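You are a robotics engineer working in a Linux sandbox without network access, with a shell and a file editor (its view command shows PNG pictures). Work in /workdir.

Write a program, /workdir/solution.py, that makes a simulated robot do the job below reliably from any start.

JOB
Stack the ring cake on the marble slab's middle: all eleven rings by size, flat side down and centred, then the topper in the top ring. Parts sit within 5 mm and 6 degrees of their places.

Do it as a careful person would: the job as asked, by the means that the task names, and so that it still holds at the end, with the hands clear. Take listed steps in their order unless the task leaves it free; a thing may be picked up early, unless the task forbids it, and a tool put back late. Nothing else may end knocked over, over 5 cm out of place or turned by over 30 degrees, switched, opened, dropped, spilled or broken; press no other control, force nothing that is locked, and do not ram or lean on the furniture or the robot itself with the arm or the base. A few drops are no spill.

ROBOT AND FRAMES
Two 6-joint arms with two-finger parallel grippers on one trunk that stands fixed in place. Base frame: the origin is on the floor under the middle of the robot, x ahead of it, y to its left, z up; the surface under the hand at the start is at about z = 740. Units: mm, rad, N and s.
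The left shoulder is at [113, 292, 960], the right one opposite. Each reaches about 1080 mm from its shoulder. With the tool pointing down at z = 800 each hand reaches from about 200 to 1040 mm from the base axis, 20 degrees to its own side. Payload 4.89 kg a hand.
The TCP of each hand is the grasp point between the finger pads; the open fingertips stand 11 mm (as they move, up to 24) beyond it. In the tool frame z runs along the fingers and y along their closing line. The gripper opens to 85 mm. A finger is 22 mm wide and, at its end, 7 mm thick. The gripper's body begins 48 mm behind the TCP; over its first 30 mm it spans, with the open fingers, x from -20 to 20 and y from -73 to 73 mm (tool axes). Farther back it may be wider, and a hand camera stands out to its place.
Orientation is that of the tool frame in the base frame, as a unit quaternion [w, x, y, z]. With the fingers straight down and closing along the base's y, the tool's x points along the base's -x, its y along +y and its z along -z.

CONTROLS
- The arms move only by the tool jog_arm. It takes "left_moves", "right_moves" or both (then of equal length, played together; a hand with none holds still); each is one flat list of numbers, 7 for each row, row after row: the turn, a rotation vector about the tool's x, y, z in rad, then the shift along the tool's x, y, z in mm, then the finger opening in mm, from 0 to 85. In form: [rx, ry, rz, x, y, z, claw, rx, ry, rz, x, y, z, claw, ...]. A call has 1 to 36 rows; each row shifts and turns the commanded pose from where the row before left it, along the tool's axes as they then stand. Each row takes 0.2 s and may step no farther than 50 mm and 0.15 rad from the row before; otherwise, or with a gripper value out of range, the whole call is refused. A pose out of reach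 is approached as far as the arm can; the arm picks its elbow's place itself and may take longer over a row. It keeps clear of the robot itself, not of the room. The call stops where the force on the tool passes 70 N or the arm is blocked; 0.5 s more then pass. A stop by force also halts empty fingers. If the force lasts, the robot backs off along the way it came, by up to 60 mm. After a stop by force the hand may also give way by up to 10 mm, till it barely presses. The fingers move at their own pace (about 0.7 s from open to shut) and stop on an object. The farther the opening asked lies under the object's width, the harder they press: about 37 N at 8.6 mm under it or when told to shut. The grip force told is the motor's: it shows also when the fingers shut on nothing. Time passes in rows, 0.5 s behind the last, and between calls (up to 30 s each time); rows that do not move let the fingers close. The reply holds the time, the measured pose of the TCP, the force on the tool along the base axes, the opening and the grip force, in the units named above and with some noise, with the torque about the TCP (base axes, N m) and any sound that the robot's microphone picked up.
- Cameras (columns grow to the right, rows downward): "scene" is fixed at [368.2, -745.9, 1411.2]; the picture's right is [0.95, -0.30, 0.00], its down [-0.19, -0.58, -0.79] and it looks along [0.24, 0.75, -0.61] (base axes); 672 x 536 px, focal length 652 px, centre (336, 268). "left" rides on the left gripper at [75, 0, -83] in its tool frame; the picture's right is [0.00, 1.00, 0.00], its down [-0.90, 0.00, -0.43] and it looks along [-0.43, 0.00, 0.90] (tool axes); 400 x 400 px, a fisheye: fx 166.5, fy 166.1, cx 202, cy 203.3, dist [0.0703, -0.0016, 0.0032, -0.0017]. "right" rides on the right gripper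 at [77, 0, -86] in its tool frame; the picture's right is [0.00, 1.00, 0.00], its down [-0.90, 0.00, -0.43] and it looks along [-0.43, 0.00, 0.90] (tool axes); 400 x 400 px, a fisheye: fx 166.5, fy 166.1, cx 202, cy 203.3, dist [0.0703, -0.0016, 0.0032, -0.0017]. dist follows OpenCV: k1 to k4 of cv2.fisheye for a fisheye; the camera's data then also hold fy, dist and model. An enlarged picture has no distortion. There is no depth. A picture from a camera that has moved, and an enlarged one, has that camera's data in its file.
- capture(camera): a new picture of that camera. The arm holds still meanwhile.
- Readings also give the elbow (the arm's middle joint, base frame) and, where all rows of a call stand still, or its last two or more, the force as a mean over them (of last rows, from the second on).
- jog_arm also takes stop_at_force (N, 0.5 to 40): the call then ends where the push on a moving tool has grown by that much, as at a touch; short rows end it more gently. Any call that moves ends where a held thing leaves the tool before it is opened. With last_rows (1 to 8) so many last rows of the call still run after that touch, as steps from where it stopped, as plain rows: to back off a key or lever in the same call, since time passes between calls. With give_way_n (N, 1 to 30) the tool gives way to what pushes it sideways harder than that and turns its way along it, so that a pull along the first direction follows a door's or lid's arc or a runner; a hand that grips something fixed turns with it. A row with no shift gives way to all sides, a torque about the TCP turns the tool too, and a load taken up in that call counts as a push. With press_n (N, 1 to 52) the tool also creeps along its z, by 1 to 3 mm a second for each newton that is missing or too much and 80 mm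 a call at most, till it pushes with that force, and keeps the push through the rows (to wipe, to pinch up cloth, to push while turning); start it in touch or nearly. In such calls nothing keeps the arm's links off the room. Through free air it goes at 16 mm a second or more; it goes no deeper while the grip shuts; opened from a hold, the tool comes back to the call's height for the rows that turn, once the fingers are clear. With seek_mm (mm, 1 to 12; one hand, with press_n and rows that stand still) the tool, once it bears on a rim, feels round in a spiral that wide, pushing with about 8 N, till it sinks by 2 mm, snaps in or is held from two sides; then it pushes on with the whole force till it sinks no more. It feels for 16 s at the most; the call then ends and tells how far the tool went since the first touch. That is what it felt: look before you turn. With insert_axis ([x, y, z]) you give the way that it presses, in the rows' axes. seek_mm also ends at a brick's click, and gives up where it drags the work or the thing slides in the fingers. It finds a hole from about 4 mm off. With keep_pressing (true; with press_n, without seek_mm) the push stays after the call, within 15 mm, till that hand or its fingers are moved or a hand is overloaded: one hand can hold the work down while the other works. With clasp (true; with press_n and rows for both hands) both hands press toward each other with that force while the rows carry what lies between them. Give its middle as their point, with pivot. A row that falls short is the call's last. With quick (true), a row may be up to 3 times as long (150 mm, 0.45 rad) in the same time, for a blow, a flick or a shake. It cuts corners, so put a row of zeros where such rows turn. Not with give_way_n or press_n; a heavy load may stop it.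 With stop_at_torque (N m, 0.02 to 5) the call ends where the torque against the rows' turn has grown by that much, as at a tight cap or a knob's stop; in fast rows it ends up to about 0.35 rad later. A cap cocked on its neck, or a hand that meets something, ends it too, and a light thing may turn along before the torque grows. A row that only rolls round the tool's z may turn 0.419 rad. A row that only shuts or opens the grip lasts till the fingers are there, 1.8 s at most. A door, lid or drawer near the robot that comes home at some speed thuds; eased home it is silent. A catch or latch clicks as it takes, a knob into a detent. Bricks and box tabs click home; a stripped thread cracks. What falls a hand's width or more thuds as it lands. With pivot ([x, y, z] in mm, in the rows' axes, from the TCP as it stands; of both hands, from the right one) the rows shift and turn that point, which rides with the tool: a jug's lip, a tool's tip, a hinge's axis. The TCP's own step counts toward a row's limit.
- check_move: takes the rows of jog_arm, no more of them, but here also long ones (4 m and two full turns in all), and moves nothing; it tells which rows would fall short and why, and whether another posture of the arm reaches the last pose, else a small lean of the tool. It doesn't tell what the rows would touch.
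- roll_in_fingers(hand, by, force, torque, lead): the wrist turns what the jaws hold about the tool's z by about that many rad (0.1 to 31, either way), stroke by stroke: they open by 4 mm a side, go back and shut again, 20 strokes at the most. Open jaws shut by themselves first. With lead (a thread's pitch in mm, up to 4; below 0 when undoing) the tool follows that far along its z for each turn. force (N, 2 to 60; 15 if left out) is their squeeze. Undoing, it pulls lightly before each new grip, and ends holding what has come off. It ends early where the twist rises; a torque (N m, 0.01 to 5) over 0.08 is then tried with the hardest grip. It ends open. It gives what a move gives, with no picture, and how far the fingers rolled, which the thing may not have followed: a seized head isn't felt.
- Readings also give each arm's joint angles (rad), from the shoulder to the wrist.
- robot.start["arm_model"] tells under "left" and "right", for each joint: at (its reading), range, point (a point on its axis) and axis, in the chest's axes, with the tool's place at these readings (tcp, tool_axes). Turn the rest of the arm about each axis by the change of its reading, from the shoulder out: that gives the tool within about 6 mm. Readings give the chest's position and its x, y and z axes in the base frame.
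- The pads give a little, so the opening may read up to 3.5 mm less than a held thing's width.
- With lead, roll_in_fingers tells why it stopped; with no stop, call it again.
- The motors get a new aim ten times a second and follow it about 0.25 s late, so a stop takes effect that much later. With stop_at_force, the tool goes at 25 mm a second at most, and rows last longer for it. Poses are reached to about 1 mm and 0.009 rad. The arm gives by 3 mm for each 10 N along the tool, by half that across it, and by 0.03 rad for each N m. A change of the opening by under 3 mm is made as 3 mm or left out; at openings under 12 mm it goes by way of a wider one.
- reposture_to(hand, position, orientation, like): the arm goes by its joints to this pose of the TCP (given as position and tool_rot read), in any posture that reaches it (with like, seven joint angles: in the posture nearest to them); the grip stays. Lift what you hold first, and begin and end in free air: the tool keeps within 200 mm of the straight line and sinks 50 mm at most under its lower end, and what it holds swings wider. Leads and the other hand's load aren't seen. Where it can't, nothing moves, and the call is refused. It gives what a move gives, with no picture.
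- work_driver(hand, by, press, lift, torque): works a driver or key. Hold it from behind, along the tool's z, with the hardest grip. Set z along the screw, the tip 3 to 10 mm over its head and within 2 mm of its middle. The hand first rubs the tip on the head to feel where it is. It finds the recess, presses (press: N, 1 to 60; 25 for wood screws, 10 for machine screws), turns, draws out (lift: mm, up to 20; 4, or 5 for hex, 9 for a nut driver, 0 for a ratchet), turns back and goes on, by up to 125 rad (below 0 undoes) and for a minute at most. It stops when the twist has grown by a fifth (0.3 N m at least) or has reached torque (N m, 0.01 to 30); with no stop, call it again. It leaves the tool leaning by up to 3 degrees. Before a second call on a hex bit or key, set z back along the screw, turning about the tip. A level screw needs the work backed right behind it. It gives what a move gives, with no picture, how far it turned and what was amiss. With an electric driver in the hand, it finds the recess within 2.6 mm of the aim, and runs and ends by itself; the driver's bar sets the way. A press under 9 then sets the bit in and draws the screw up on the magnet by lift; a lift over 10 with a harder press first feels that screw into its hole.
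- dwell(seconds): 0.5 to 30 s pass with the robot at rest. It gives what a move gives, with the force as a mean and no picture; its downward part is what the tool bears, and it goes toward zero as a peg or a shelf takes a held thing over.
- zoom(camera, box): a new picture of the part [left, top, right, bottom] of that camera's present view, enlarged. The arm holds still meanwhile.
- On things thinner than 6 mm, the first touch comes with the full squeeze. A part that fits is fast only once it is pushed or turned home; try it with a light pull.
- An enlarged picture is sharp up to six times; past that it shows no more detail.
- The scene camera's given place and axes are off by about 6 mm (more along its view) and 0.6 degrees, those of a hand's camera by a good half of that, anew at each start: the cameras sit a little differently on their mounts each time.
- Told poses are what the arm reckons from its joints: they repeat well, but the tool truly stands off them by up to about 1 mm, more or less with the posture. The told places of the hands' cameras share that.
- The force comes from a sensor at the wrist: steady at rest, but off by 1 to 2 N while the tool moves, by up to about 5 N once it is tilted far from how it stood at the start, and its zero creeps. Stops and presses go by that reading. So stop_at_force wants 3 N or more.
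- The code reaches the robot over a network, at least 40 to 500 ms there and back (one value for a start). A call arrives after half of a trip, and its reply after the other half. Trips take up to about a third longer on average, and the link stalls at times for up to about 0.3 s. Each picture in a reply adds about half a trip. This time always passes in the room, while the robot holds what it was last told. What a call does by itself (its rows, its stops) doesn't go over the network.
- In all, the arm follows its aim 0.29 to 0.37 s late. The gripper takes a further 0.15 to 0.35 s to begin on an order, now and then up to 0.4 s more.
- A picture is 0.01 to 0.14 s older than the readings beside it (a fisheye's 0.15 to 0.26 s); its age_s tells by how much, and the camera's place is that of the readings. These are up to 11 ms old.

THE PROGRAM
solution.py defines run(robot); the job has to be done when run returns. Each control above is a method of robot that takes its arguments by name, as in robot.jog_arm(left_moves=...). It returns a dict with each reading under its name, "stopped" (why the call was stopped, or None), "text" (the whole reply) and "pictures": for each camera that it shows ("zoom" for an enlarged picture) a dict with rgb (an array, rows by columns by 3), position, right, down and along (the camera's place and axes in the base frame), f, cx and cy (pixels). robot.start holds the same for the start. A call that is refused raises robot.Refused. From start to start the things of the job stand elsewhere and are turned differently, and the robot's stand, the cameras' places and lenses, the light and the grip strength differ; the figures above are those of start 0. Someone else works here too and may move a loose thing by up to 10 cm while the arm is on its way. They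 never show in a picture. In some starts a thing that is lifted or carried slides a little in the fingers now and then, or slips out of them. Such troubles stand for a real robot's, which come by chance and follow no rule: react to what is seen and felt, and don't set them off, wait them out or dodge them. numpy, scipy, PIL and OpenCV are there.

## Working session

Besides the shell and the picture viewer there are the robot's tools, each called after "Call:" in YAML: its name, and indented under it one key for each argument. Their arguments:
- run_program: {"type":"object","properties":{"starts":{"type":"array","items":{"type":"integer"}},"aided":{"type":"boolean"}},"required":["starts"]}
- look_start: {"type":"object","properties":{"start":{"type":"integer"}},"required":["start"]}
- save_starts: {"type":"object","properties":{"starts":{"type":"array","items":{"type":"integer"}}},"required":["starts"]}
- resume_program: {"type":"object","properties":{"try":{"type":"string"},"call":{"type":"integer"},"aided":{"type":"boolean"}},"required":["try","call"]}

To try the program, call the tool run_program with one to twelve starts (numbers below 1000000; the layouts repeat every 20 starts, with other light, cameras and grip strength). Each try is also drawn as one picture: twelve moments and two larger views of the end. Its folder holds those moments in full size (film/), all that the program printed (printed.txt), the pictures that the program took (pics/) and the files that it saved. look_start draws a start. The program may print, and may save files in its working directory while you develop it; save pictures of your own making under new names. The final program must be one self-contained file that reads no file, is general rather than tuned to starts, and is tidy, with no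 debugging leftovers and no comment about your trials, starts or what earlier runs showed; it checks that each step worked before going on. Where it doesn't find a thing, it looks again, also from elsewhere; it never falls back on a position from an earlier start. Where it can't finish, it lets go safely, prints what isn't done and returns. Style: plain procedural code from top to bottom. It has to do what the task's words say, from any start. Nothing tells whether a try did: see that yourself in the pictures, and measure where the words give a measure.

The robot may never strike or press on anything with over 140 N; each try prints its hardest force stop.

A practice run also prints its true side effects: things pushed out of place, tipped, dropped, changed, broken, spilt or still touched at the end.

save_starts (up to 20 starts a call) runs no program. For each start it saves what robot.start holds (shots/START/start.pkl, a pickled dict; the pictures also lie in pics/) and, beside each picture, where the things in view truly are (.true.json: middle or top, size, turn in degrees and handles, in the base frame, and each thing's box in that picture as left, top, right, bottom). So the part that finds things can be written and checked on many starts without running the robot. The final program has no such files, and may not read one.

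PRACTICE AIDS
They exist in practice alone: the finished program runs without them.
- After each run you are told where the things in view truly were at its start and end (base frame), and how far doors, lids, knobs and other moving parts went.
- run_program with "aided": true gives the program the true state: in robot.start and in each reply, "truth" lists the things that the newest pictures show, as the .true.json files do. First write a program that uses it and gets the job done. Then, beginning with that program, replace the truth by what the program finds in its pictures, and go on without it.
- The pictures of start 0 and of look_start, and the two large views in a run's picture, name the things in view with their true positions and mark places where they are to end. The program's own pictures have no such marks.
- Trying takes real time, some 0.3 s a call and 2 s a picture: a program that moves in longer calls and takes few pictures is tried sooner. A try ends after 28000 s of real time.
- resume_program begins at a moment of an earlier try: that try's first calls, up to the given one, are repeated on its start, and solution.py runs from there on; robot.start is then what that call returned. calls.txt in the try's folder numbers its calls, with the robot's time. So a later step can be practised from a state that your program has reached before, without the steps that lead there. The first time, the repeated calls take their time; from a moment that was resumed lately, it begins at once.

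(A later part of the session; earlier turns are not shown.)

```bash
cd /workdir; sed -n 1,420p src/d_job.py
```

```text
# ---------------------------------------------------------------- finding things

def find_slab(robot, hand):
    """Look for the slab from several places. Returns the middle of its top, or None."""
    for x, y in ((600, 0), (750, 0), (450, 0), (600, 200), (600, -200)):
        view = look_at(robot, hand, np.array([x, y, stack_top()]), 220 if stacked else 320)
        score, x, y = circles(view, "pale", SLAB_TOP, [(SLAB_RADIUS, 1)], 0.05)[0]
        log('  find_slab', score, x, y)
        if score > 0.42:
            return np.array([x, y, SLAB_TOP])
    return None


def calibrate(robot, hand):
    """Find the slab, and from three views of its edge how the camera sits on the hand."""
    make_room(robot, hand)
    for _ in range(3):
        middle = find_slab(robot, hand)
        if middle is None:
            continue
        views = [look_at(robot, hand, middle, distance, half, yaw)
                 for distance, half, yaw in ((200, 95, 1.3), (320, 75, 0.0), (200, 95, -1.3))]

        def shape(values):
            return np.array([*values[6:], SLAB_TOP]), LEVEL, [SLAB_OUTLINE], values[:6]
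        values, share = fit(views, "pale", shape, [0] * 6 + [*middle[:2]],
                            [8] * 3 + [0.012] * 3 + [30] * 2, (25, 10, 4, 2.5), 0.015)
        log(hand, 'calib', values[:3], 1000 * values[3:6], 'share', share, err('marble', values[6:]))
        if share > 0.85:
            mounts[hand], slabs[hand] = values[:6], np.array([*values[6:], SLAB_TOP])
            return True
    return False


def view_stack(robot, hand):
    """Look straight down on the slab and note anew where it is. Returns the view, or None."""
    make_room(robot, hand)
    middle = slabs[hand]
    for _ in range(3):
        view = look_at(robot, hand, middle, 370 + (stack_top() - SLAB_TOP) / 4, 55)
        seen, share = fit_slab(view, middle)
        log('  view_stack', seen - slabs[hand], share, err('marble', seen))
        if share > 0.4 and np.linalg.norm(seen - middle) < 8:
            shift = seen - slabs[hand]
            for each in SIDE if np.linalg.norm(shift) > 4 else [hand]:
                slabs[each] = slabs[each] + shift
            return view
        middle = find_slab(robot, hand)
        if middle is None:
            return None
    return None


def seat_for(hand, size):
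    """Where the foot of the next part belongs."""
    seat = slabs[hand] + RING_HEIGHT * len(stacked) * UP
    return seat + stacked[RINGS[-1]] - PEG * UP if size == TOPPER else seat


def tilt_of(frame):
    return np.arccos(min(frame[2, 2], 1.0))


def hand_for(spot):
    return "left" if spot[1] > slabs["left"][1] else "right"


def is_stack_top(view, foot):
    """Whether the view shows the stack's top ring in the direction of this foot."""
    eye, top = camera_pose(view)[0], slabs[view["hand"]] + RING_HEIGHT * (len(stacked) - 0.5) * UP
    sight = foot + RING_HEIGHT / 2 * UP - eye
    return bool(stacked) and np.linalg.norm(eye + sight * (top[2] - eye[2]) / sight[2] - top) < 10


def sightings(views, size, may_lie_high=True):
    """The feet and frames in which the views seem to show this part, the likeliest first."""
    found = []
    raised = [*(SHEET_FLOOR + np.array([12, 24, 40])), stack_top()] if may_lie_high else []
    for view in views:
        for score, spot in candidates(view, size, [SHEET_FLOOR]) + candidates(view, size, raised):
            doubt = min(spot[2] - SHEET_FLOOR, 30) / 150
            if size == TOPPER:
                found.append((score - doubt, spot, LEVEL))
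                continue
            foot, frame, wider, share = fit_part([view], size, spot, lean=0.1)
            if share > 0.3 and abs(wider) < 7 and not is_stack_top(view, foot):
                found.append((share - abs(wider) / 20 - doubt, foot, frame))
        if may_lie_high and size != TOPPER:
            leaning = best_tilted([view], size, poses_against_stack(view["hand"], size))
            found += [(score - 0.35, foot, frame) for score, foot, frame in leaning if score > 0.75]
    return [item[1:] for item in best_apart(found)]


def survey(robot, hand, spot):
    make_room(robot, hand)
    surveys[hand] = look_at(robot, hand, np.array([*spot[:2], SLAB_TOP]), 320)


def inspect(robot, size, spot):
    """Measure a loose part in three views. Returns the upright view, its foot and frame, or None."""
    hand = hand_for(spot)
    make_room(robot, hand)
    for _ in range(2):
        view = look_at(robot, hand, spot, 216, 80)
        poses = sightings([view], size)
        if not poses:
            log('  inspect: nothing at', spot)
            return None
        aimed, spot = spot, poses[0][0]
        if np.linalg.norm((spot - aimed)[:2]) < 20:
            break
    views = [view] + look_aslant(robot, hand, spot, 216)
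    if size == TOPPER:
        fits = [fit_part(views, size, foot, rise=20) for foot, _ in poses[:2]]
    else:
        tilted = best_tilted(views, size, poses_around(spot))[0][1:]
        fits = [fit_pose(views, size, foot, frame) for foot, frame in poses[:2] + [tilted]]
    foot, frame, wider, share = max(fits, key=lambda result: result[3] - abs(result[2]) / 20)
    log('  inspect', size, hand, foot, 'tilt %.1f wider %.1f share %.2f' % (np.degrees(tilt_of(frame)), wider, share), err3(size, foot, frame))
    if share < (0.6 if tilt_of(frame) < 0.6 else 0.5) or abs(wider) > 4.5:
        return None
    if tilt_of(frame) * size / 2 < 2.5 and abs(foot[2] - SHEET_FLOOR) < 2.5:
        foot, frame = np.array([*foot[:2], SHEET_FLOOR]), LEVEL
    return view, foot, frame


def inspect_seat(robot, hand, size):
    """Measure a part on top of the stack. Returns the upright view, its foot and frame, or None."""
    view = view_stack(robot, hand)
    if view is None:
        return None
    seat = seat_for(hand, size)
    if size == TOPPER:
        plan, _, wider, share = fit_part([view], size, seat)
    else:
        plan, wider, share = fit_hole(view, size, seat)
    log('  flat', plan - seat, 'wider %.1f share %.2f' % (wider, share), off(size))
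    if share < 0.5 or wider > 3 and size != TOPPER:
        return None
    views = look_aslant(robot, hand, seat, 240)
    if size == TOPPER:
        foot, frame, wider, share = fit_part(views, size, plan, rise=10)
        lies_flat = abs(foot[2] - seat[2]) < 5
    else:
        foot, frame, wider, share = fit_pose(views, size, plan, LEVEL)
        lies_flat = tilt_of(frame) * size / 2 < 4.5 and abs(foot[2] - seat[2]) < 5
    log('  seat', foot - seat, 'tilt %.1f wider %.1f share %.2f' % (np.degrees(tilt_of(frame)), wider, share))
    if share < 0.6:
        return None
    if lies_flat:
        return view, np.array([*(plan + foot)[:2] / 2, seat[2]]), LEVEL
    return (view, foot, frame) if abs(wider) < 4.5 else None


def stack_is_sound(robot, hand):
    """Whether every ring that was stacked still shows its icing where it belongs."""
    if not stacked:
        return True
    middle = slabs[hand] + RING_HEIGHT * len(stacked) / 2 * UP
    views = [look_at(robot, hand, middle, 260, 80, 0.0, aside, 0.57) for aside in (0.48, -0.48)]
    fits = [fit_icing(views, size, slabs[hand] + RING_HEIGHT * level * UP)
            for level, size in enumerate(stacked)]
    log('  sound', ' '.join('%d:%.1f,%.1f/%d' % (d, *f[0][:2], 1000 * f[1]) for d, f in zip(stacked, fits)))
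    return all(contrast > 0.02 and (np.linalg.norm(shift) < 4.3 or np.linalg.norm(shift - noted) < 2.5)
               for (shift, contrast), noted in zip(fits, stacked.values()))


def locate(robot, size):
    """Find a loose part: where it was seen last, then by looking around anew."""
    spot = last_seen.get(size)
    if spot is None:
        spot = next((foot for foot, _ in sightings(surveys.values(), size, False)), None)
    found = None if spot is None else inspect(robot, size, spot)
    if found:
        return found
    hands = sorted(SIDE, key=lambda hand: spot is not None and hand != hand_for(spot))
    for ahead, aside in ((0, 170), (40, 300), (-150, 150), (120, 100), (140, 330)):
        for hand in hands:
            survey(robot, hand, slabs[hand][:2] + (ahead, SIDE[hand] * aside))
            for foot, _ in sightings([surveys[hand]], size)[:2]:
                found = inspect(robot, size, foot)
                if found:
                    return found
    return None


def free_place(robot, hand, size):
    """The place on this hand's baking sheet where a part and the fingers have the most room."""
    middle = slabs[hand][:2] + (40, SIDE[hand] * 290)
    survey(robot, hand, middle)
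    eye, axes = camera_pose(surveys[hand])
    cell = 3
    x, y = np.meshgrid(*(middle[:, None] + cell * np.arange(-80, 81)))
    plan = sample(surveys[hand], "warm", (np.dstack([x, y, np.full_like(x, SHEET_FLOOR)]) - eye) @ axes)
    taken = np.nan_to_num(np.clip((plan - np.nanpercentile(plan, 10)) / 0.05 - 1, 0, 1), nan=1)
    taken[np.hypot(x - slabs[hand][0], y - slabs[hand][1]) < SLAB_RADIUS + 20] = 1
    distance = np.hypot(*np.meshgrid(*[cell * np.arange(-40, 41)] * 2))
    gap = np.maximum(np.abs(distance - (size - WALL) / 2) - WALL / 2, 0)
    cost = cv2.filter2D(taken, -1, np.exp(-gap / 6))
    cost[np.hypot(x - middle[0], y - middle[1]) > 170] = np.inf
    best = np.unravel_index(cost.argmin(), cost.shape)
    log('  free_place', size, x[best], y[best], float(cost[best]))
    return np.array([x[best], y[best], SHEET_FLOOR])


# ---------------------------------------------------------------- gripping

def grips_for(size):
    """The grips for a part, the gentlest first. The last one has a finger outside the part.

    A grip gives how far from the part's axis the TCP goes and three openings: clear of the
    part, nearly touching it, and holding it.
    """
    if size == TOPPER:
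        return [dict(kind="around", offset=0.0, clear=50.0, near=44.0, tight=34.0)]
    around = dict(kind="around", offset=0.0, clear=size + 14.0, near=size + 6.0, tight=0.8 * size + 5)
    if size < 70:
        return [around]
    hole = np.sqrt((size / 2 - WALL) ** 2 - FINGER_HALF_WIDTH ** 2)
    span, wall = 2 * (hole - FINGER_THICKNESS), size / 2 - hole
    spread = dict(kind="spread", offset=0.0, clear=span - 13, near=span - 4, tight=span + 8)
    pinches = [dict(kind="pinch", offset=hole + wall / 2, clear=wall + 9, near=wall + 3,
                    tight=wall - squash) for squash in (2.85, 2.95, 3.05)]
    if spread["tight"] > 85:
        return pinches
    return [spread] * 6 + [pinches[0] if size > 70 else around]


def axes_along(direction):
    """Fingers down and closing along this direction, with the camera on the robot's side."""
    return pointing_down(np.arctan2(direction[1], direction[0]) % np.pi - np.pi / 2)


def free_direction(view, size, foot, frame, grip, tried):
    """The untried direction from the part's axis in which fingers and hand have the most room.

    A pinch holds best on a lobe of the wall or midway between two.
    """
    hand, offset, opening = view["hand"], grip["offset"], grip["clear"]
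    angles = np.radians(np.arange(0, 360, 5))
    if grip["kind"] == "pinch":
        angles = lobe_angle(view, size, foot, frame) + np.radians(np.arange(0, 360, 22.5) - 1)
    outward = np.stack([np.cos(angles), np.sin(angles), 0 * angles], 1)
    across = np.cross(UP, outward)
    depth, side = (grid.ravel() for grid in np.meshgrid(np.arange(0, 27, 2), np.arange(-18, 19, 3)))
    weight = np.tile(np.where((depth < 17) & (np.abs(side) < 14), 1.0, 0.3), 2)
    if grip["kind"] == "spread":
        depth = depth / 2
    along = np.concatenate([offset + opening / 2 + depth, offset - opening / 2 - depth])
    points = along[:, None] * outward[:, None] + np.tile(side, 2)[:, None] * across[:, None]
    eye, axes = camera_pose(view)
    clutter = 0
    for measure, scale in (("warm", 0.1), ("light", 1.0)):
        seen = sample(view, measure, (foot + points @ frame.T - eye) @ axes)
        clutter += np.nan_to_num(np.minimum(np.abs(seen - np.nanmedian(seen)) / scale, 1), nan=0.3)
    cost = clutter @ weight / weight.sum()
    cost += 0.02 * SIDE[hand] * outward[:, 1] if offset else 0.05 * np.abs(outward[:, 0])
    for direction in tried:
        if offset:
            cost += 0.2 * (outward @ direction < 0.5) + 0.1 * (outward @ direction > np.cos(0.13))
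        else:
            cost += np.abs(outward @ direction) > np.cos(0.13)
    for k, direction in enumerate(outward):
        position, axes = foot + frame @ (offset * direction + 20 * UP), frame @ axes_along(direction)
        cost[k] += 3 * (len(stacked) > 0 and stack_clearance(hand, position, axes) < 12)
        cost[k] += max(0, overreach(hand, position + LIFT * frame @ UP, axes)) / 10
        cost[k] += max(0, SHEET_FLOOR + 50 - (position + HAND_CORNERS[:5] @ axes.T)[:, 2].min()) / 30
    return outward[cost.argmin()]


def let_go(robot, hand, position):
    """Lower a loaded hand gently toward this position, open it and draw it up."""
    grip, up = loaded[hand][0], -aims[hand][1][:, 2]
    st = move(robot, hand, [leg(position + 7 * up, step=5), leg(position, step=2), leg()], stop_at_force=5)
    log('  down', st, aims[hand][0] - position, readings[hand + '_ft_force'], wf(hand))
    move(robot, hand, [leg(opening=grip["clear"]), leg(), leg(aims[hand][0] + 50 * up, step=12)])
    del loaded[hand]


def put_back(robot, hand):
    """Set a part down where it was taken up."""
    _, position, axes = loaded[hand]
    height = max(aims[hand][0][2], position[2])
    move(robot, hand, [leg([*position[:2], height], axes, step=25), leg(position, step=10)])
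    let_go(robot, hand, position + (LIFT - 1.5) * axes[:, 2])


def has_slipped(hand):
    """Whether a pinch has lost its ring. The other grips are too light to tell by their force."""
    return loaded[hand][0]["kind"] == "pinch" and readings[hand + "_finger_force"] < 0.6


def settle(robot, hand):
    """Wait until the fingers press steadily."""
    for _ in range(8):
        before = readings[hand + "_gripper_width"]
        readings.update(robot.dwell(seconds=1.0))
        log('  settle', wf(hand))
        if (abs(readings[hand + "_gripper_width"] - before) < 0.5
                and readings[hand + "_finger_force"] > 0.6):
            return


def squeeze(robot, hand, grip):
    """Tighten a pinch in small steps until it is firm, yet short of denting the cake."""
    opening = grip["tight"] - 1.0
    for _ in range(7):
        move(robot, hand, [leg(opening=grip["near"]), leg(opening=opening)] + pause(3))
        replies = [robot.dwell(seconds=0.5) for _ in range(4)]
        width, force = (np.mean([reply[hand + key] for reply in replies])
                        for key in ("_gripper_width", "_finger_force"))
        log('  squeeze', opening, width, force)
        if force > 6.5 or width < grip["tight"] + 0.12:
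            return
        opening -= min(width - grip["tight"], 0.35)


def pick(robot, hand, size, foot, frame, grip, outward):
    """Take a part up. Returns where its foot then lies in the tool's frame, or None."""
    axes, up = frame @ axes_along(outward), frame @ UP
    spot = foot + grip["offset"] * frame @ outward
    clear, near, tight = grip["clear"], grip["near"], grip["tight"]

    def tips_at(height, opening):
        return spot + (height + tip_reach(opening)) * up

    height = TOPPER_HEIGHT if size == TOPPER else RING_HEIGHT
    if move(robot, hand, way_to(hand, tips_at(height + 12, clear), axes, clear) + pause(3)):
        return None
    lies_low = foot[2] < SHEET_FLOOR + 3 and tilt_of(frame) < 0.05
    seen, _, wider, share = fit_part([snap(robot, hand, tag='last')], size, foot, frame, (6, 3, 2))
    log('  last', grip['kind'], 'dir %.0f' % np.degrees(np.arctan2(outward[1], outward[0])), phase(size, outward), seen - foot, 'wider %.1f share %.2f' % (wider, share), err(size, seen))
    if lies_low and (share < 0.3 or np.linalg.norm(seen - foot) > 4):
        return None
    move(robot, hand, [leg(tips_at(height + 3, clear))])
    level = 11.0 if size == TOPPER else -5.0 if lies_low else 0.5 if grip["kind"] == "spread" else 2.5
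    touched = move(robot, hand, [leg(tips_at(level, clear), step=2), leg()], stop_at_force=4)
    reached = (aims[hand][0] - tips_at(0, clear)) @ up
    log('  floor', touched is not None, reached)
    if touched and reached > max(level, 0) + 3:
        return None
    floor = reached if touched and lies_low else 0.0
    level = reached + 0.4 if touched else max(level, 0.4)
    position = tips_at(level, min(near, tight))
    move(robot, hand, [leg(tips_at(level, min(clear, tight))), leg(opening=near)])
    if grip["kind"] == "pinch":
        squeeze(robot, hand, grip)
    elif grip["kind"] == "spread":
        move(robot, hand, [leg(position), leg(), leg(opening=tight)])
    else:
        move(robot, hand, [leg(opening=tight)])
        settle(robot, hand)
    stopped = move(robot, hand, [leg(position + 4 * up), leg(position + LIFT * up, step=10)] + pause(3))
    log('  lifted', stopped, wf(hand))
    return None if stopped else axes.T @ (foot + floor * up - position)


def is_held(view, size, grip, held):
    """Whether the part hangs in the fingers as it should."""
    hand = view["hand"]
    if grip["kind"] == "pinch":
        return not has_slipped(hand) and fit_droop(view, size, held) < 0.17
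    position, axes = measured_pose(hand)
    foot = position + axes @ held
    seen, frame, _, share = fit_part([view], size, foot, axes @ pointing_down(), (4, 3, 2), 2, 0.05, 1)
    log('  is_held', axes.T @ (seen - foot), 'share', share)
    return share > 0.35 or grip["kind"] == "around" and readings[hand + "_finger_force"] > 0.6


# ---------------------------------------------------------------- stacking

def carry(robot, hand, size, grip, held):
    """Bring a held part over its seat. Returns the hand's position that seats it, or None."""
    pinched = grip["kind"] == "pinch"
    level = axes_along(aims[hand][1][:, 1])
    # A pinched ring is held with its far side a little raised, and high enough to sag safely.
    axes = level @ turn([-np.sign(held[1]) * 0.045 * pinched, 0, 0])
    margin = 0.45 * size if pinched else 30
    for _ in range(3):
        position = aims[hand][0]
        goal = seat_for(hand, size) - axes @ (held * (1, 0, 1)) - level[:, 1] * held[1] + INJECT(size)
        above = goal + margin * UP
        back = (position - above) * (1, 1, 0)
        beside = above + back * min(1, (SLAB_RADIUS + size / 2) / max(np.linalg.norm(back), 1))
        clear = max(position[2], SHEET_FLOOR + 20 + margin + held[2])
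        CARRYING(grip)
        stopped = move(robot, hand, [leg([*position[:2], clear], step=15),
                                     leg([*beside[:2], max(clear, above[2])], step=25),
                                     leg(axes=axes), leg(above, step=20)] + pause(3))
        view = snap(robot, hand, tag='over')
        log('  over', stopped, wf(hand), inhand(hand, size), off(size))
        if stopped or pinched and not is_held(view, size, grip, held):
            return None
        seen, share = fit_slab(view, slabs[hand], (5, 3, 2.5))
        log('  slab check', seen - slabs[hand], share)
        if share > 0.2 and np.linalg.norm(seen - slabs[hand]) < 4:
            return goal
        if view_stack(robot, hand) is None:
            return None
    return None


def nudge(robot, hand, size, foot, seat, give):
    """Slide the top ring onto its seat with the pad of one finger, which sinks in by give."""
    grip = grips_for(size)[-1]
    opening = grip["clear"]
    foot = np.array([*foot[:2], seat[2]])
    outward = (foot - seat) / np.linalg.norm(foot - seat)
    level = (4 + tip_reach(opening)) * UP
    start = foot + grip["offset"] * outward + level
    end = seat + ((size - opening) / 2 - give) * outward + level
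    move(robot, hand, way_to(hand, start + 20 * UP, axes_along(outward), opening) + pause(1))
    if not move(robot, hand, [leg(start, step=4)], stop_at_force=4):
        move(robot, hand, [leg(end, step=2), leg(), leg(end + 3 * outward)])
    log('  nudged', readings['stopped'], readings[hand + '_ft_force'])
    move(robot, hand, [leg(aims[hand][0] + 40 * UP, step=12)])


def take_up(robot, size, found):
```

```bash
cd /workdir; sed -n 420,560p src/d_job.py; cat src/z_dev.py; cat sm.sh lg.sh; cat t50.py
```

```text
def take_up(robot, size, found):
    """Lift a part with a grip not tried yet. Returns where its foot lies in the tool's frame, or None."""
    view, foot, frame = found
    hand, grips = view["hand"], grips_for(size)
    tried = [way for spot, way in attempts.setdefault(size, []) if np.linalg.norm(spot - foot) < 15]
    grip = grips[len(tried) % len(grips)]
    outward = free_direction(view, size, foot, frame, grip, tried)
    attempts[size].append((foot, outward))
    held = pick(robot, hand, size, foot, frame, grip, outward)
    if held is None:
        move(robot, hand, [leg(opening=grip["clear"])])
        return None
    loaded[hand] = (grip, *aims[hand][:2])
    view = snap(robot, hand, tag='held')
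    log('  held', inhand(hand, size), 'expected', held)
    if not is_held(view, size, grip, held):
        log('  PUT BACK')
        put_back(robot, hand)
        return None
    return held


def set_on_stack(robot, hand, size, held):
    grip = loaded[hand][0]
    goal = carry(robot, hand, size, grip, held)
    if goal is not None:
        let_go(robot, hand, goal + 1.5 * UP)
    elif has_slipped(hand):
        log('  LOST')
        move(robot, hand, [leg(opening=grip["clear"])])
        del loaded[hand]
    else:
        log('  PUT BACK')
        put_back(robot, hand)


def set_aside(robot, size, found):
    """Take a part that lies on or against the stack to a baking sheet. Returns whether it is off."""
    for _ in range(10):
        hand, last_seen[size] = found[0]["hand"], found[1]
        if np.linalg.norm((found[1] - slabs[hand])[:2]) > SLAB_RADIUS + size / 2:
            return True
        place = free_place(robot, hand, size)
        held = take_up(robot, size, found)
        if held is not None:
            axes = axes_along(aims[hand][1][:, 1])
            loaded[hand] = (loaded[hand][0], place - axes @ held + LIFT * UP, axes)
            put_back(robot, hand)
            last_seen[size] = place
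        found = held is None and inspect_seat(robot, hand, size) or locate(robot, size)
        if not found:
            return False
    return False


def add_part(robot, size):
    """Put one part on the stack, trying again whenever a step fails.

    Where a ring below has shifted, the part is set aside instead, and the top ring counts as
    not stacked again. Returns whether one of the two came about.
    """
    hand = carriers.pop(size, None)
    nudges, give, pushed = 0, 0.012 * size, None
    for _ in range(20):
        on_seat = hand and inspect_seat(robot, hand, size)
        sound = not hand or stack_is_sound(robot, hand)
        found = on_seat or locate(robot, size)
        if not found:
            return False
        if not sound:
            log('  UNSTACK')
            return set_aside(robot, size, found) and bool(stacked.popitem())
        view, foot, frame = found
        hand, last_seen[size] = view["hand"], foot
        seat = seat_for(hand, size)
        miss = np.linalg.norm((foot - seat)[:2])
        lies_flat = on_seat and frame is LEVEL and foot[2] == seat[2]
        if lies_flat and miss < (2.8 if nudges < 4 and size != TOPPER else 4):
            stacked[size], carriers[size] = (foot - seat) * (1, 1, 0), hand
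            return True
        if lies_flat and size != TOPPER and miss < 20:
            if nudges:
                give += np.clip((foot - seat) @ pushed, -2, 2)
            pushed = (foot - seat) / miss
            nudge(robot, hand, size, foot, seat, give)
            nudges += 1
            continue
        held = take_up(robot, size, found)
        if held is not None:
            set_on_stack(robot, hand, size, held)
        elif foot[2] < SLAB_TOP + 5:
            hand = None
    return False


def build_cake(robot):
    """Stack all parts. Returns what went wrong, or None."""
    for hand in ("right", "left"):
        if not calibrate(robot, hand):
            return "the marble slab was not found"
        survey(robot, hand, slabs[hand][:2] + (40, SIDE[hand] * 290))
    for _ in range(60):
        log('==', PARTS[len(stacked)])
        if not add_part(robot, PARTS[len(stacked)]):
            log('GAVE UP')
            return "a part could not be found or seated"
        if TOPPER in stacked:
            return None
    return "the rings keep shifting"


def run(robot):
    readings.update(robot.start)
    for hand in SIDE:
        aims[hand] = (*measured_pose(hand), 85.0)
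        mounts[hand] = np.zeros(6)
    try:
        problem = build_cake(robot)
    except robot.Refused as refusal:
        problem = f"a call was refused ({refusal})"
    for hand in SIDE:
        try:
            if hand in loaded:
                put_back(robot, hand)
            park(robot, hand)
        except robot.Refused as refusal:
            print(f"The {hand} hand could not be drawn back: {refusal}")
    if problem:
        missing = ["topper" if size == TOPPER else f"{size} mm ring"
                   for size in PARTS if size not in stacked]
        print(f"Not finished: {problem}. Not stacked: {', '.join(missing)}.")
    else:
        print("The cake is stacked.")


# ================================================================ development only
import pickle
np.set_printoptions(precision=1, suppress=True, linewidth=200)
LOG = open('log.txt', 'w'); TRUTH = {}; SHOTS = []
def log(*a): print(*[('%.2f' % v if isinstance(v, float) else v) for v in a], file=LOG, flush=True)
def learn(reply):
    for t in reply.get('truth', []):
        if t['name'] == 'cake ring': TRUTH[int(np.ceil(max(t['size'][:2]) / 10 - 0.15) * 10)] = t
        elif t['name'].startswith('choc'): TRUTH[TOPPER] = t
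        else: TRUTH[t['name'].split()[0]] = t
def err(size, foot):
    return 'err %s' % (foot[:2] - TRUTH[size]['centre'][:2]) if size in TRUTH else ''
def phase(size, u):
    return 'ph %.0f' % ((np.degrees(np.arctan2(u[1], u[0])) - TRUTH[size]['yaw'] + 11.25) % 22.5 - 11.25) if size in TRUTH else ''
def wf(h): return 'w%s F%s' % (readings[h + '_gripper_width'], readings[h + '_finger_force'])
def inhand(h, size):
    if size not in TRUTH: return ''
    t = TRUTH[size]; p, R, _ = aims[h]
    return 'true %s tilt %s size %s' % (R.T @ (t['centre'] - p), t['tilt'], t['size'])
def off(size):
    if size not in TRUTH: return ''
    t = TRUTH[size]
    return 'off %s z %s tilt %s' % (np.subtract(t['centre'][:2], TRUTH['marble']['centre'][:2]), t['foot_top_z'], t['tilt'])
class Spy:
    def __init__(self, robot): self.robot = robot
    def __getattr__(self, name):
        thing = getattr(self.robot, name)
        if name not in ('capture', 'zoom'): return thing
        def call(**kw):
            reply = thing(**kw); learn(reply); return reply
        return call
_snap = snap
def snap(robot, hand, half=None, tag=''):
    import inspect as I
    view = _snap(robot, hand, half)
    SHOTS.append(dict(tag=tag or '/'.join(f.function for f in I.stack()[1:3]), hand=hand, pic={k: v for k, v in view.items() if k not in ('warm', 'pale', 'cocoa', 'light', 'amber')},
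                      aim=aims[hand], pose=measured_pose(hand), mount=mounts[hand], slab=slabs.get(hand), stacked=dict(stacked), truth=dict(TRUTH),
                      w=readings[hand + '_gripper_width'], F=readings[hand + '_finger_force']))
    return view
_run = run
def run(robot):
    learn(robot.start)
    try: _run(Spy(robot))
    finally:
        log('clock', readings['clock'], 'pictures', len(SHOTS))
        pickle.dump(SHOTS, open('shots.pkl', 'wb'))
RNG = np.random.default_rng(1)
def INJECT(size): return np.zeros(3)
def err3(size, foot, frame):
    if size not in TRUTH: return ''
    t = TRUTH[size]; h = TOPPER_HEIGHT if size == TOPPER else RING_HEIGHT
    return 'err %s tt %s' % (foot + frame @ UP * h / 2 - t['centre'], t['tilt'])
DROP = dict(p=0.0, grip=None)
def CARRYING(grip):
    if RNG.random() < DROP['p']: DROP['grip'] = grip
def spy_jog(self, **kw):
    grip, DROP['grip'] = DROP['grip'], None
    if grip:
        key = [k for k in kw if k.endswith('_moves')][0]; rows = np.array(kw[key]).reshape(-1, 7)
        k = RNG.integers(0, len(rows) - 4); log('  INJECTED drop at row', k, 'of', len(rows))
        rows[k:k + 4, 6] = grip['near']; kw[key] = [float(v) for v in rows.ravel()]
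    return self.robot.jog_arm(**kw)
Spy.jog_arm = spy_jog
_move = move
def move(robot, hand, legs, **options):
    st = _move(robot, hand, legs, **options)
    if st and 'as much as was asked' not in st and 'left the tool' not in st:
        import inspect as I
        log('  MOVE FAILED in', I.stack()[1].function, st[:150], aims[hand][0], readings['text'][:300].replace('\n', ' '))
    return st
OFF = dict(p=0.0)
def INJECT(size):
    if size == TOPPER or RNG.random() >= OFF['p']: return np.zeros(3)
    a, r = RNG.uniform(0, 6.3), RNG.uniform(3, 8); log('  INJECTED offset', r * np.array([np.cos(a), np.sin(a)]))
    return r * np.array([np.cos(a), np.sin(a), 0])
_run2 = run
def run(robot):
    global RNG
    RNG = np.random.default_rng(int(abs(sum(robot.start['left_position']) * 10)))
    _run2(robot)
SHIFT = dict(p=0.0, now=None, sizes=[], r=(6, 14))
_INJECT = INJECT
def INJECT(size):
    if size in SHIFT['sizes'] or size != TOPPER and RNG.random() < SHIFT['p']:
        if size in SHIFT['sizes']: SHIFT['sizes'].remove(size)
        a, r = RNG.uniform(0, 6.3), RNG.uniform(*SHIFT['r']); log('  INJECTED shift', r * np.array([np.cos(a), np.sin(a)])); SHIFT['now'] = size
        return r * np.array([np.cos(a), np.sin(a), 0])
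    return _INJECT(size)
_inspect_seat = inspect_seat
def inspect_seat(robot, hand, size):
    found = _inspect_seat(robot, hand, size)
    if SHIFT['now'] == size:
        SHIFT['now'] = None
        return dict(hand=hand), seat_for(hand, size), LEVEL
    return found
for r in runs/$1_*; do r=${r#runs/}; printf "$r "; sh lg.sh $r | awk '/^==/{printf " %s:", $2} /inspect/{printf "i"} /^ last/{printf "P"} /PUT BACK/{printf "b"} /LOST/{printf "L"} /UNSTACK/{printf "U"} /INJECTED shift/{printf "#"} /LEFT/{printf "l"} /nudged/{printf "n"} /^ seat/{printf "s"} /^ flat/{printf "f"} /^ over/{printf "o"} /INJECTED drop/{printf "*"} /INJECTED off/{printf "+"} /MOVE FAILED/{printf "!"} /GAVE/{printf " GAVEUP"}' | sed 's/iPofs\( \|$\)/.\1/g'; echo; done
# lg.sh run [from-size [to-size]]
awk -v a="== $2" -v b="== $3" 'BEGIN{p=(a=="== ")} $0==a{p=1} $0==b{p=0} p' runs/$1/log.txt | grep -v "view_stack\|slab check\|droop\|settle\|  floor\|lifted None\|find_slab" | sed 's/stopped in row \([0-9]*\) ([a-z]* hand): the force on the tool changed.*went/TOUCH\1/; s/stopped in row \([0-9]*\) ([a-z]* hand): the held thing left the tool; the commanded pose is now the measured one/LEFT\1/; s/size \[[^]]*\]//; s/expected.*//; s/  */ /g' | cut -c1-125
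import glob,re,sys
rows=[]
for f in sorted(glob.glob('runs/0*/log.txt')):
    r=f.split('/')[1]
    if int(r[:3])<int(sys.argv[1]): continue
    L=open(f).read().split('\n'); size=None; i=0
    while i<len(L):
        l=L[i]
        if l.startswith('=='): size=int(l.split()[1])
        if l.startswith('  last pinch'):
            ph=re.search(r'ph (\S+)',l); sq=[]; res=''; j=i+1; wid=''
            while j<len(L) and not L[j].startswith('  last') and not L[j].startswith('=='):
                m=L[j]
                if m.startswith('  squeeze'): sq.append(tuple(float(v) for v in m.split()[1:]))
                if m.startswith('  lifted') and 'None' not in m: res+=' LEFT'
                if m.startswith('  held'): res+=' h'+re.search(r'tilt (\S+)',m).group(1) if 'tilt' in m else ''
                if m.startswith('  over'): res+=' o'+(re.search(r'tilt (\S+)',m).group(1) if 'tilt' in m else '')+(' LEFT' if 'left the' in m else '')+' '+re.search(r'w\d\S* F\S*',m).group(0)
                if 'INJECTED drop' in m: res+=' *'
                if (m.startswith('  seat') or m.startswith('  inspect ')) and not wid: wid='wider '+re.search(r'wider (\S+)',m).group(1)
                j+=1
            if sq: rows.append((size,sq[-1][2],r,ph and ph.group(1),sq,res,wid))
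        i+=1
for x in sorted(rows):
    if ' *' not in x[5]: print(x[0],x[2][:3]+'_'+x[2][9:],' '.join('%.1f/%.1f/%.1f'%s for s in x[4]),x[5],x[6])
```

```bash
cd /workdir; grep -n "def squeeze" -A 16 src_old4/d_job.py; grep -n "def grips_for" -A 24 src_old4/d_job.py; python3 t50.py 47 | cut -c1-150
```

```text
270:def squeeze(robot, hand, size, grip):
271-    """Tighten a pinch in small steps until it is firm, yet short of denting the cake."""
272-    for opening in grip["tight"] - 0.6 * np.arange(5):
273-        move(robot, hand, [leg(opening=grip["near"]), leg(opening=opening)] + pause(3))
274-        replies = [robot.dwell(seconds=0.5) for _ in range(4)]
275-        width, force = (np.mean([reply[hand + key] for reply in replies])
276-                        for key in ("_gripper_width", "_finger_force"))
277-        log('  squeeze', opening, width, force)
278-        if force > 5.9 - (RINGS[0] - size) / 20 or width < 13.85:
279-            return
280-
281-
282-def pick(robot, hand, size, foot, frame, grip, outward):
283-    """Take a part up. Returns where its foot then lies in the tool's frame, or None."""
284-    axes, up = frame @ axes_along(outward), frame @ UP
285-    spot = foot + grip["offset"] * frame @ outward
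286-    clear, near, tight = grip["clear"], grip["near"], grip["tight"]
175:def grips_for(size):
176-    """The grips for a part, the gentlest first. The last one has a finger outside the part.
177-
178-    A grip gives how far from the part's axis the TCP goes and three openings: clear of the
179-    part, nearly touching it, and holding it.
180-    """
181-    if size == TOPPER:
182-        return [dict(kind="around", offset=0.0, clear=50.0, near=44.0, tight=34.0)]
183-    around = dict(kind="around", offset=0.0, clear=size + 14.0, near=size + 6.0, tight=0.8 * size + 5)
184-    if size < 70:
185-        return [around]
186-    hole = np.sqrt((size / 2 - WALL) ** 2 - FINGER_HALF_WIDTH ** 2)
187-    span, wall = 2 * (hole - FINGER_THICKNESS), size / 2 - hole
188-    spread = dict(kind="spread", offset=0.0, clear=span - 13, near=span - 4, tight=span + 8)
189-    pinch = dict(kind="pinch", offset=hole + wall / 2, clear=wall + 9, near=wall + 3,
190-                 tight=12.6)
191-    if spread["tight"] > 85:
192-        return [pinch]
193-    return [spread] * 6 + [pinch if size > 70 else around]
194-
195-
196-def axes_along(direction):
197-    """Fingers down and closing along this direction, with the camera on the robot's side."""
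198-    return pointing_down(np.arctan2(direction[1], direction[0]) % np.pi - np.pi / 2)
199-
130 054_113 13.3/14.5/5.7 13.1/15.8/4.2 12.8/13.3/1.4  h38 wider 0.8
130 054_110 13.4/14.5/2.5  h24 wider -0.2
130 054_113 13.4/14.5/3.2  LEFT wider 0.8
130 054_113 13.3/13.6/3.8  h19 wider 0.1
130 054_112 13.4/14.4/4.7  h1 o1 w14.4 F4.2 wider 0.6
130 054_112 13.4/14.4/4.8  h1 wider 0.6
130 047_105 12.6/14.7/4.9  h1 o3 w14.5 F4.0 wider 0.3
130 054_110 13.4/14.8/4.2 13.1/14.5/5.0  h0 o2 w14.4 F4.4 wider 0.3
130 048_111 12.6/13.7/5.0  h0 wider -1.9
130 047_107 12.6/14.5/5.0  h1 o0 LEFT w12.0 F0.0 wider 0.4
130 054_110 13.3/14.9/4.0 12.9/14.8/4.0 12.6/14.5/4.8 12.4/14.5/4.7 12.2/14.4/5.0  h1 o2 w14.4 F4.8 wider 0.4
130 054_113 13.4/14.5/5.2  h0 o2 w14.5 F4.5 wider 0.8
130 048_110 12.6/14.6/5.2  h2 wider 0.5
130 054_112 13.3/14.4/5.2  h1 o2 w14.1 F5.4 wider 0.6
130 047_109 12.6/14.1/5.2  h0 o2 w14.0 F4.1 wider 0.2
130 047_107 12.6/14.4/5.4  h0 o2 w14.4 F5.0 wider 0.5
130 047_109 12.6/14.0/5.5  h1 o3 w14.0 F4.3 wider 0.1
130 047_100 12.6/14.0/5.5  h0 o2 w14.0 F5.9 wider 0.7
130 047_103 12.6/13.7/5.7  h0 o2 w13.6 F4.9 wider -1.5
130 047_106 12.6/13.6/5.7  h1 o2 w13.6 F5.4 wider -2.0
130 047_104 12.6/14.4/5.9  h0 o2 w14.4 F5.6 wider 0.4
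130 054_110 13.2/14.9/4.2 12.8/14.8/4.5 12.5/14.5/5.0 12.2/14.1/6.2  h25 wider 0.6
130 054_110 13.3/14.8/4.0 12.9/14.5/4.9 12.8/14.6/4.4 12.4/14.8/5.0 12.1/14.4/6.5  h27 wider 0.9
130 048_110 12.6/14.7/4.6 12.0/14.2/6.5  h0 o2 w14.0 F6.3 wider 0.2
130 047_101 12.6/13.9/6.5  h0 o2 w13.7 F5.7 wider 0.4
130 048_111 12.6/13.9/4.7 12.0/13.3/7.3  h0 o2 w13.3 F6.9 wider -3.3
130 047_108 12.6/14.1/7.3  h0 o2 w14.1 F7.6 wider 1.0
130 047_102 12.6/14.1/7.5  h0 o2 w14.1 F7.3 wider 0.6
130 048_111 12.6/15.9/4.8 12.0/15.1/9.6  LEFT wider -3.0
140 047_103 12.6/13.6/4.8  h1 o1 w13.6 F4.6 wider -1.1
140 054_112 13.3/14.4/4.9  h2 o0 w14.4 F4.6 wider 0.3
140 048_111 12.6/13.8/5.4  h1 o0 w13.7 F5.2 wider -0.6
140 047_105 12.6/14.5/5.5  h1 o3 w14.5 F4.6 wider 1.0
140 047_100 12.6/14.0/5.5  h0 o2 w14.0 F5.0 wider -0.2
140 047_109 12.6/14.5/4.5 12.0/14.1/5.6  h1 o2 w14.0 F4.9 wider 0.3
140 054_113 13.3/14.1/5.7  h1 wider 0.5
140 048_110 12.6/14.5/6.0  h1 o2 w14.4 F5.0 wider 0.3
140 054_113 13.3/14.5/4.7 13.1/14.5/4.9 12.8/14.5/5.5 12.6/14.2/6.0  h0 o2 w14.5 F5.7 wider 0.1
140 054_110 13.3/14.9/4.0 12.9/14.6/5.0 12.6/14.8/4.4 12.3/14.4/6.0  h0 o2 w14.0 F5.0 wider 0.5
140 047_104 12.6/14.5/6.1  h1 o2 w14.4 F5.7 wider 0.2
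140 047_101 12.6/13.9/6.1  h1 o2 w13.9 F6.1 wider 0.2
140 047_106 12.6/13.6/6.1  h1 o2 w13.6 F5.6 wider -0.2
140 054_110 13.1/14.8/4.8 12.7/14.8/4.7 12.4/14.5/4.9 12.0/14.4/6.2 11.7/14.4/6.2 11.4/14.2/6.3  h21 o3 w14.0 F6.0 wider 0.1
140 047_107 12.6/14.5/5.0 12.0/14.1/6.3  h0 o2 w14.0 F6.3 wider -0.1
140 054_110 13.3/14.9/4.1 12.9/14.8/4.3 12.6/14.8/4.8 12.2/14.4/6.3  h20 o20 w14.0 F6.2 wider 0.8
140 054_110 13.2/14.8/4.0 12.8/14.8/4.5 12.5/14.6/4.7 12.1/14.4/6.0 11.9/14.2/6.5  h20 o20 w14.0 F5.5 wider 1.2
140 047_108 12.6/14.2/7.1  h0 o2 w14.1 F6.6 wider -0.2
140 047_102 12.6/14.1/5.3 12.0/13.6/9.4  h0 o2 w13.6 F8.5 wider -0.3
140 054_113 13.2/15.2/12.1  h2 o2 w14.0 F6.6 wider 0.0
150 054_111 13.1/14.0/3.9  LEFT wider -3.9
150 054_111 13.2/14.0/5.4  h1 o8 w14.0 F5.2 wider -0.2
150 054_112 13.2/14.4/4.6 13.0/14.1/5.7  h2 o1 w14.1 F5.6 wider 1.1
150 047_103 12.6/13.8/5.8  h1 o1 w13.6 F6.2 wider 1.0
150 047_106 12.6/13.9/5.2 12.0/13.6/6.0  h1 o1 w13.6 F5.5 wider -0.0
150 048_110 12.6/14.8/4.7 12.0/14.4/6.1  h1 o1 w14.0 F5.7 wider 0.9
150 047_104 12.6/14.5/6.1  h1 o2 w14.4 F5.3 wider 1.0
150 048_111 12.6/13.8/6.1  h1 o2 w13.7 F6.1 wider 0.2
150 047_105 12.6/14.5/5.5 12.0/14.1/6.2  h2 o1 w14.0 F5.8 wider 0.4
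150 047_105 12.6/14.6/5.7 12.0/14.2/6.2  LEFT wider 0.6
150 047_109 12.6/14.6/5.0 12.0/14.0/6.4  h1 o2 w13.5 F6.2 wider 1.1
150 047_107 12.6/14.6/5.1 12.0/14.2/6.5  h1 o2 w14.0 F5.6 wider 0.7
150 047_105 12.6/14.5/5.5 12.0/14.5/5.4 11.4/14.0/6.6  LEFT wider 0.5
150 047_101 12.6/13.9/5.9 12.0/13.7/6.9  h1 o1 w13.2 F6.1 wider -2.5
150 054_113 13.2/14.1/6.9  h1 o2 w14.0 F6.6 wider 0.9
150 047_100 12.6/14.1/5.5 12.0/14.0/7.1  h1 o2 w13.7 F7.7 wider 0.6
150 047_108 12.6/14.2/7.2  h1 o2 w14.1 F6.4 wider 1.4
150 054_110 13.2/15.0/3.9 12.8/14.8/4.6 12.5/14.5/5.3 12.2/14.4/6.3 11.9/14.5/5.5 11.6/14.4/6.2 11.4/14.0/7.2  h0 o2 w14.0 F6.0 wider 0.9
150 047_102 12.6/13.7/7.8  h0 o2 w13.6 F7.6 wider 0.5
150 054_111 13.2/15.8/3.3 12.8/13.2/20.1  LEFT wider -3.8
```

```bash
cd /workdir; ls runs | tail -12; cat solution.py | head -40; cat runs/055*/printed.txt | head -60; sh lg.sh 054_start111 | head -30
```

```text
048_start111
049_start107
050_start107
051_start107
052_start110
053_start103
053_start109
054_start110
054_start111
054_start112
054_start113
055_start111
def run(robot):
    def show(tag, r): print(tag, r['clock'], r['left_gripper_width'], r['left_finger_force'], r['left_ft_force'], r['left_position'], r['stopped'])
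    show('start', robot.start)
    def rows(*ws): return [v for w in ws for v in (0, 0, 0, 0, 0, 0, w)]
    for cmd in (13.18, 12.83):
        show('jog', robot.jog_arm(left_moves=rows(20.03, cmd, cmd, cmd, cmd)))
        for _ in range(4): show('  dwell', robot.dwell(seconds=0.5))
start 69.6 20.5 0.0 [0.4, -0.8, 0.6] [734.0, 302.3, 768.8] None
jog 72.6 14.4 5.9 [0.1, -0.6, 0.7] [734.0, 302.3, 768.9] None
  dwell 73.8 14.0 5.5 [0.3, -0.5, 0.7] [734.0, 302.3, 768.9] None
  dwell 75.0 14.0 5.8 [0.5, -0.4, 0.8] [734.0, 302.3, 768.9] None
  dwell 76.2 21.6 0.1 [0.1, -0.6, 0.6] [734.0, 302.2, 769.0] None
  dwell 77.5 13.7 2.5 [0.4, -0.5, 0.5] [734.0, 302.2, 769.0] None
jog 80.5 22.7 0.0 [0.1, -0.6, 0.5] [734.0, 302.1, 769.0] stopped in row 5 (left hand): the held thing left the tool; the commanded pose is now the measured one
  dwell 81.8 13.3 19.0 [0.5, -0.5, 0.8] [734.0, 302.1, 769.0] None
  dwell 83.0 14.4 10.4 [-0.1, -0.2, 0.7] [733.9, 302.1, 769.0] None
  dwell 84.2 11.5 36.6 [0.0, -0.2, 0.5] [733.9, 302.1, 769.0] None
  dwell 85.5 13.7 13.4 [-0.2, -0.6, 0.4] [733.8, 302.1, 769.0] None
right calib [-0.9 -3.8 3.1] [8.9 3.8 1.9] share 1.00 err [-0.2 -0.8]
left calib [ 2.2 -6.1 2.4] [-0.7 -1.8 -0.8] share 1.00 err [-1.1 0.3]
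== 150
 inspect 150 left [795. 275.5 742.6] tilt 0.2 wider 0.5 share 1.00 err [-1. 0.5 -1.4] tt 0
 last pinch dir 156 ph -1 [ 1.1 -0.2 0. ] wider 1.0 share 0.66 err [0.1 0.3]
 squeeze 13.18 15.82 3.30
 squeeze 12.83 13.23 20.05
 lifted LEFT5 w13.0 F0.1
 inspect 150 left [783.1 280. 746.8] tilt 10.3 wider -3.8 share 0.63 err [-9.6 3.3 2.7] tt 0
 last pinch dir 5 ph 5 [-7. 4.7 0. ] wider 0.8 share 0.25 err [-17.8 8.8]
 inspect 150 left [785.5 279.7 746.8] tilt 10.3 wider -3.7 share 0.65 err [-10.2 3. 2.7] tt 0
 last pinch dir 22 ph -0 [-3.7 1.7 -0. ] wider -2.4 share 0.22 err [-15.2 5.5]
 inspect 150 left [786.9 279.8 746.5] tilt 10.3 wider -3.5 share 0.65 err [-9.9 3.1 2.4] tt 0
 last pinch dir 45 ph 0 [ 1.4 -0.4 0. ] wider -0.5 share 0.27 err [-9.7 3.4]
 squeeze 13.18 14.00 5.38
 held true [-14.2 -45.6 19. ] tilt 1 
 over None w14.0 F5.2 true [-16. -44.3 25.1] tilt 8 off [26. 5.] z [809.0, 848.0] tilt 8
 down None [0. 0. 0.] [-0.2, -0.6, 0.8] w14.0 F5.1
 flat [11.3 1.2 0. ] wider -5.2 share 0.37 off [19. -2.] z [758.0, 774.0] tilt 0
 inspect: nothing at [786.9 279.8 746.5]
 inspect 150 right [625.3 -75. 767.2] tilt 12.7 wider -0.2 share 0.41 err [-2.5 -2. 9. ] tt 0
 inspect 150 right [625.2 -74.9 767.1] tilt 12.9 wider -0.4 share 0.41 err [-2.6 -1.8 8.9] tt 0
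 inspect 150 right [623.3 -75.3 769. ] tilt 17.0 wider -2.0 share 0.44 err [-5. -2.2 10.7] tt 0
 inspect 150 right [624.6 -75.1 767.9] tilt 14.8 wider -0.6 share 0.42 err [-3.5 -2. 9.6] tt 0
 inspect 150 right [626.1 -75. 766.5] tilt 11.8 wider 0.8 share 0.39 err [-1.6 -1.9 8.4] tt 0
 inspect: nothing at [ 796.3 -419.4 744. ]
 inspect 150 right [617.5 -71.7 758.4] tilt 9.4 wider -1.0 share 0.60 err [-7.2 0.9 0.3] tt 0
 last pinch dir -85 ph -2 [0.3 3.7 0. ] wider 1.9 share 0.27 err [-8.2 5. ]
 inspect 150 right [622.9 -75.2 769. ] tilt 17.2 wider -2.5 share 0.44 err [-5.5 -2.1 10.6] tt 0
 inspect 150 right [623.1 -75.3 769.2] tilt 17.1 wider -2.6 share 0.45 err [-5.2 -2.2 10.9] tt 0
```

```bash
cd /workdir; cat > solution.py <<'EOF'
def run(robot):
    def show(tag, r): print(tag, r['clock'], r['left_gripper_width'], r['left_finger_force'], r['left_ft_force'], r['left_position'], r['stopped'])
    show('start', robot.start)
    def rows(*ws): return [v for w in ws for v in (0, 0, 0, 0, 0, 0, w)]
    show('jog', robot.jog_arm(left_moves=rows(20.03, 13.18, 13.18, 13.18, 13.18)))
    for _ in range(3): show('  dwell', robot.dwell(seconds=0.5))
    show('open', robot.jog_arm(left_moves=rows(26, 26, 26)))
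    for _ in range(2): show('  dwell', robot.dwell(seconds=0.5))
    show('up', robot.jog_arm(left_moves=[0,0,0,0,0,-20,26]*6))
    r = robot.capture(camera='left')
    for t in r.get('truth', []):
        if t['name'] == 'cake ring': print(t['size'], t['centre'], t['tilt'])
EOF
```

```text
(no output)
```

Call:
resume_program:
  try: "054_start111"
  call: 33
  aided: true

```text
start 111: the program ran to its end; ended at 83 s after 9 calls; force stops 0; side effects: cake ring0 broken; picture: runs/056_start111/film.png
truly, at the start (base frame, mm): marble cake slab middle [607.0, -71.0, 749.0], turned -176.0 degrees; cake ring middle [796.0, 275.0, 752.0], turned 90.0 degrees; cake ring middle [797.0, -414.0, 752.0], turned 131.0 degrees; cake ring middle [672.0, 145.0, 752.0], turned 170.0 degrees; cake ring middle [665.0, -276.0, 752.0], turned -149.0 degrees; cake ring middle [811.0, -264.0, 752.0], turned -109.0 degrees; cake ring middle [820.0, 125.0, 752.0], turned -70.0 degrees; cake ring middle [663.0, -450.0, 752.0], turned -29.0 degrees; cake ring middle [650.0, 305.0, 752.0], turned 10.0 degrees; cake ring middle [796.0, 275.0, 752.0], turned 50.0 degrees; cake ring middle [797.0, -414.0, 752.0], turned 91.0 degrees; cake ring middle [672.0, 145.0, 752.0], turned 130.0 degrees; chocolate topper middle [611.0, -367.0, 765.0], turned 91.0 degrees; grey baking sheet middle [738.0, 215.0, 744.0], turned -90.0 degrees; black baking sheet middle [736.0, -349.0, 744.0], turned -89.0 degrees
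truly, at the end (base frame, mm): marble cake slab middle [607.0, -71.0, 749.0], turned -176.0 degrees; cake ring middle [795.0, 275.0, 752.0], turned 90.0 degrees; cake ring middle [797.0, -414.0, 752.0], turned 131.0 degrees; cake ring middle [672.0, 145.0, 752.0], turned 170.0 degrees; cake ring middle [665.0, -276.0, 752.0], turned -149.0 degrees; cake ring middle [811.0, -264.0, 752.0], turned -109.0 degrees; cake ring middle [820.0, 125.0, 752.0], turned -70.0 degrees; cake ring middle [663.0, -450.0, 752.0], turned -29.0 degrees; cake ring middle [650.0, 305.0, 752.0], turned 10.0 degrees; cake ring middle [788.0, 277.0, 752.0], turned 49.0 degrees; cake ring middle [797.0, -414.0, 752.0], turned 91.0 degrees; cake ring middle [672.0, 145.0, 752.0], turned 130.0 degrees; chocolate topper middle [611.0, -367.0, 765.0], turned 91.0 degrees; grey baking sheet middle [738.0, 215.0, 744.0], turned -90.0 degrees; black baking sheet middle [736.0, -349.0, 744.0], turned -89.0 degrees
start 69.6 20.5 0.0 [0.4, -0.8, 0.6] [734.0, 302.3, 768.8] None
jog 72.6 14.4 5.9 [0.1, -0.6, 0.7] [734.0, 302.3, 768.9] None
  dwell 73.8 14.0 5.5 [0.3, -0.5, 0.7] [734.0, 302.3, 768.9] None
  dwell 75.0 14.0 5.8 [0.5, -0.4, 0.8] [734.0, 302.3, 768.9] None
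  dwell 76.2 21.6 0.1 [0.1, -0.6, 0.6] [734.0, 302.2, 769.0] None
open 78.1 25.6 0.1 [0.2, -0.4, 0.6] [734.0, 302.2, 768.9] None
  dwell 79.3 25.6 0.0 [0.4, -0.6, 0.4] [734.0, 302.2, 769.0] None
  dwell 80.5 25.6 0.1 [0.2, -0.6, 1.0] [734.0, 302.2, 769.0] None
up 82.5 25.6 0.0 [0.4, -0.4, 0.2] [734.2, 302.3, 888.8] None
[150.0, 150.0, 16.0] [795.0, 275.0, 752.0] 0
[140.0, 140.0, 16.0] [797.0, -414.0, 752.0] 0
[130.0, 130.0, 16.0] [672.0, 145.0, 752.0] 0
[120.0, 120.0, 16.0] [665.0, -276.0, 752.0] 0
[110.0, 110.0, 16.0] [811.0, -264.0, 752.0] 0
[100.0, 100.0, 16.0] [820.0, 125.0, 752.0] 0
[90.0, 90.0, 16.0] [663.0, -450.0, 752.0] 0
[80.0, 80.0, 16.0] [650.0, 305.0, 752.0] 0
[70.0, 70.0, 16.0] [788.0, 277.0, 752.0] 0
[60.0, 60.0, 16.0] [797.0, -414.0, 752.0] 0
[50.0, 50.0, 16.0] [672.0, 145.0, 752.0] 0
```

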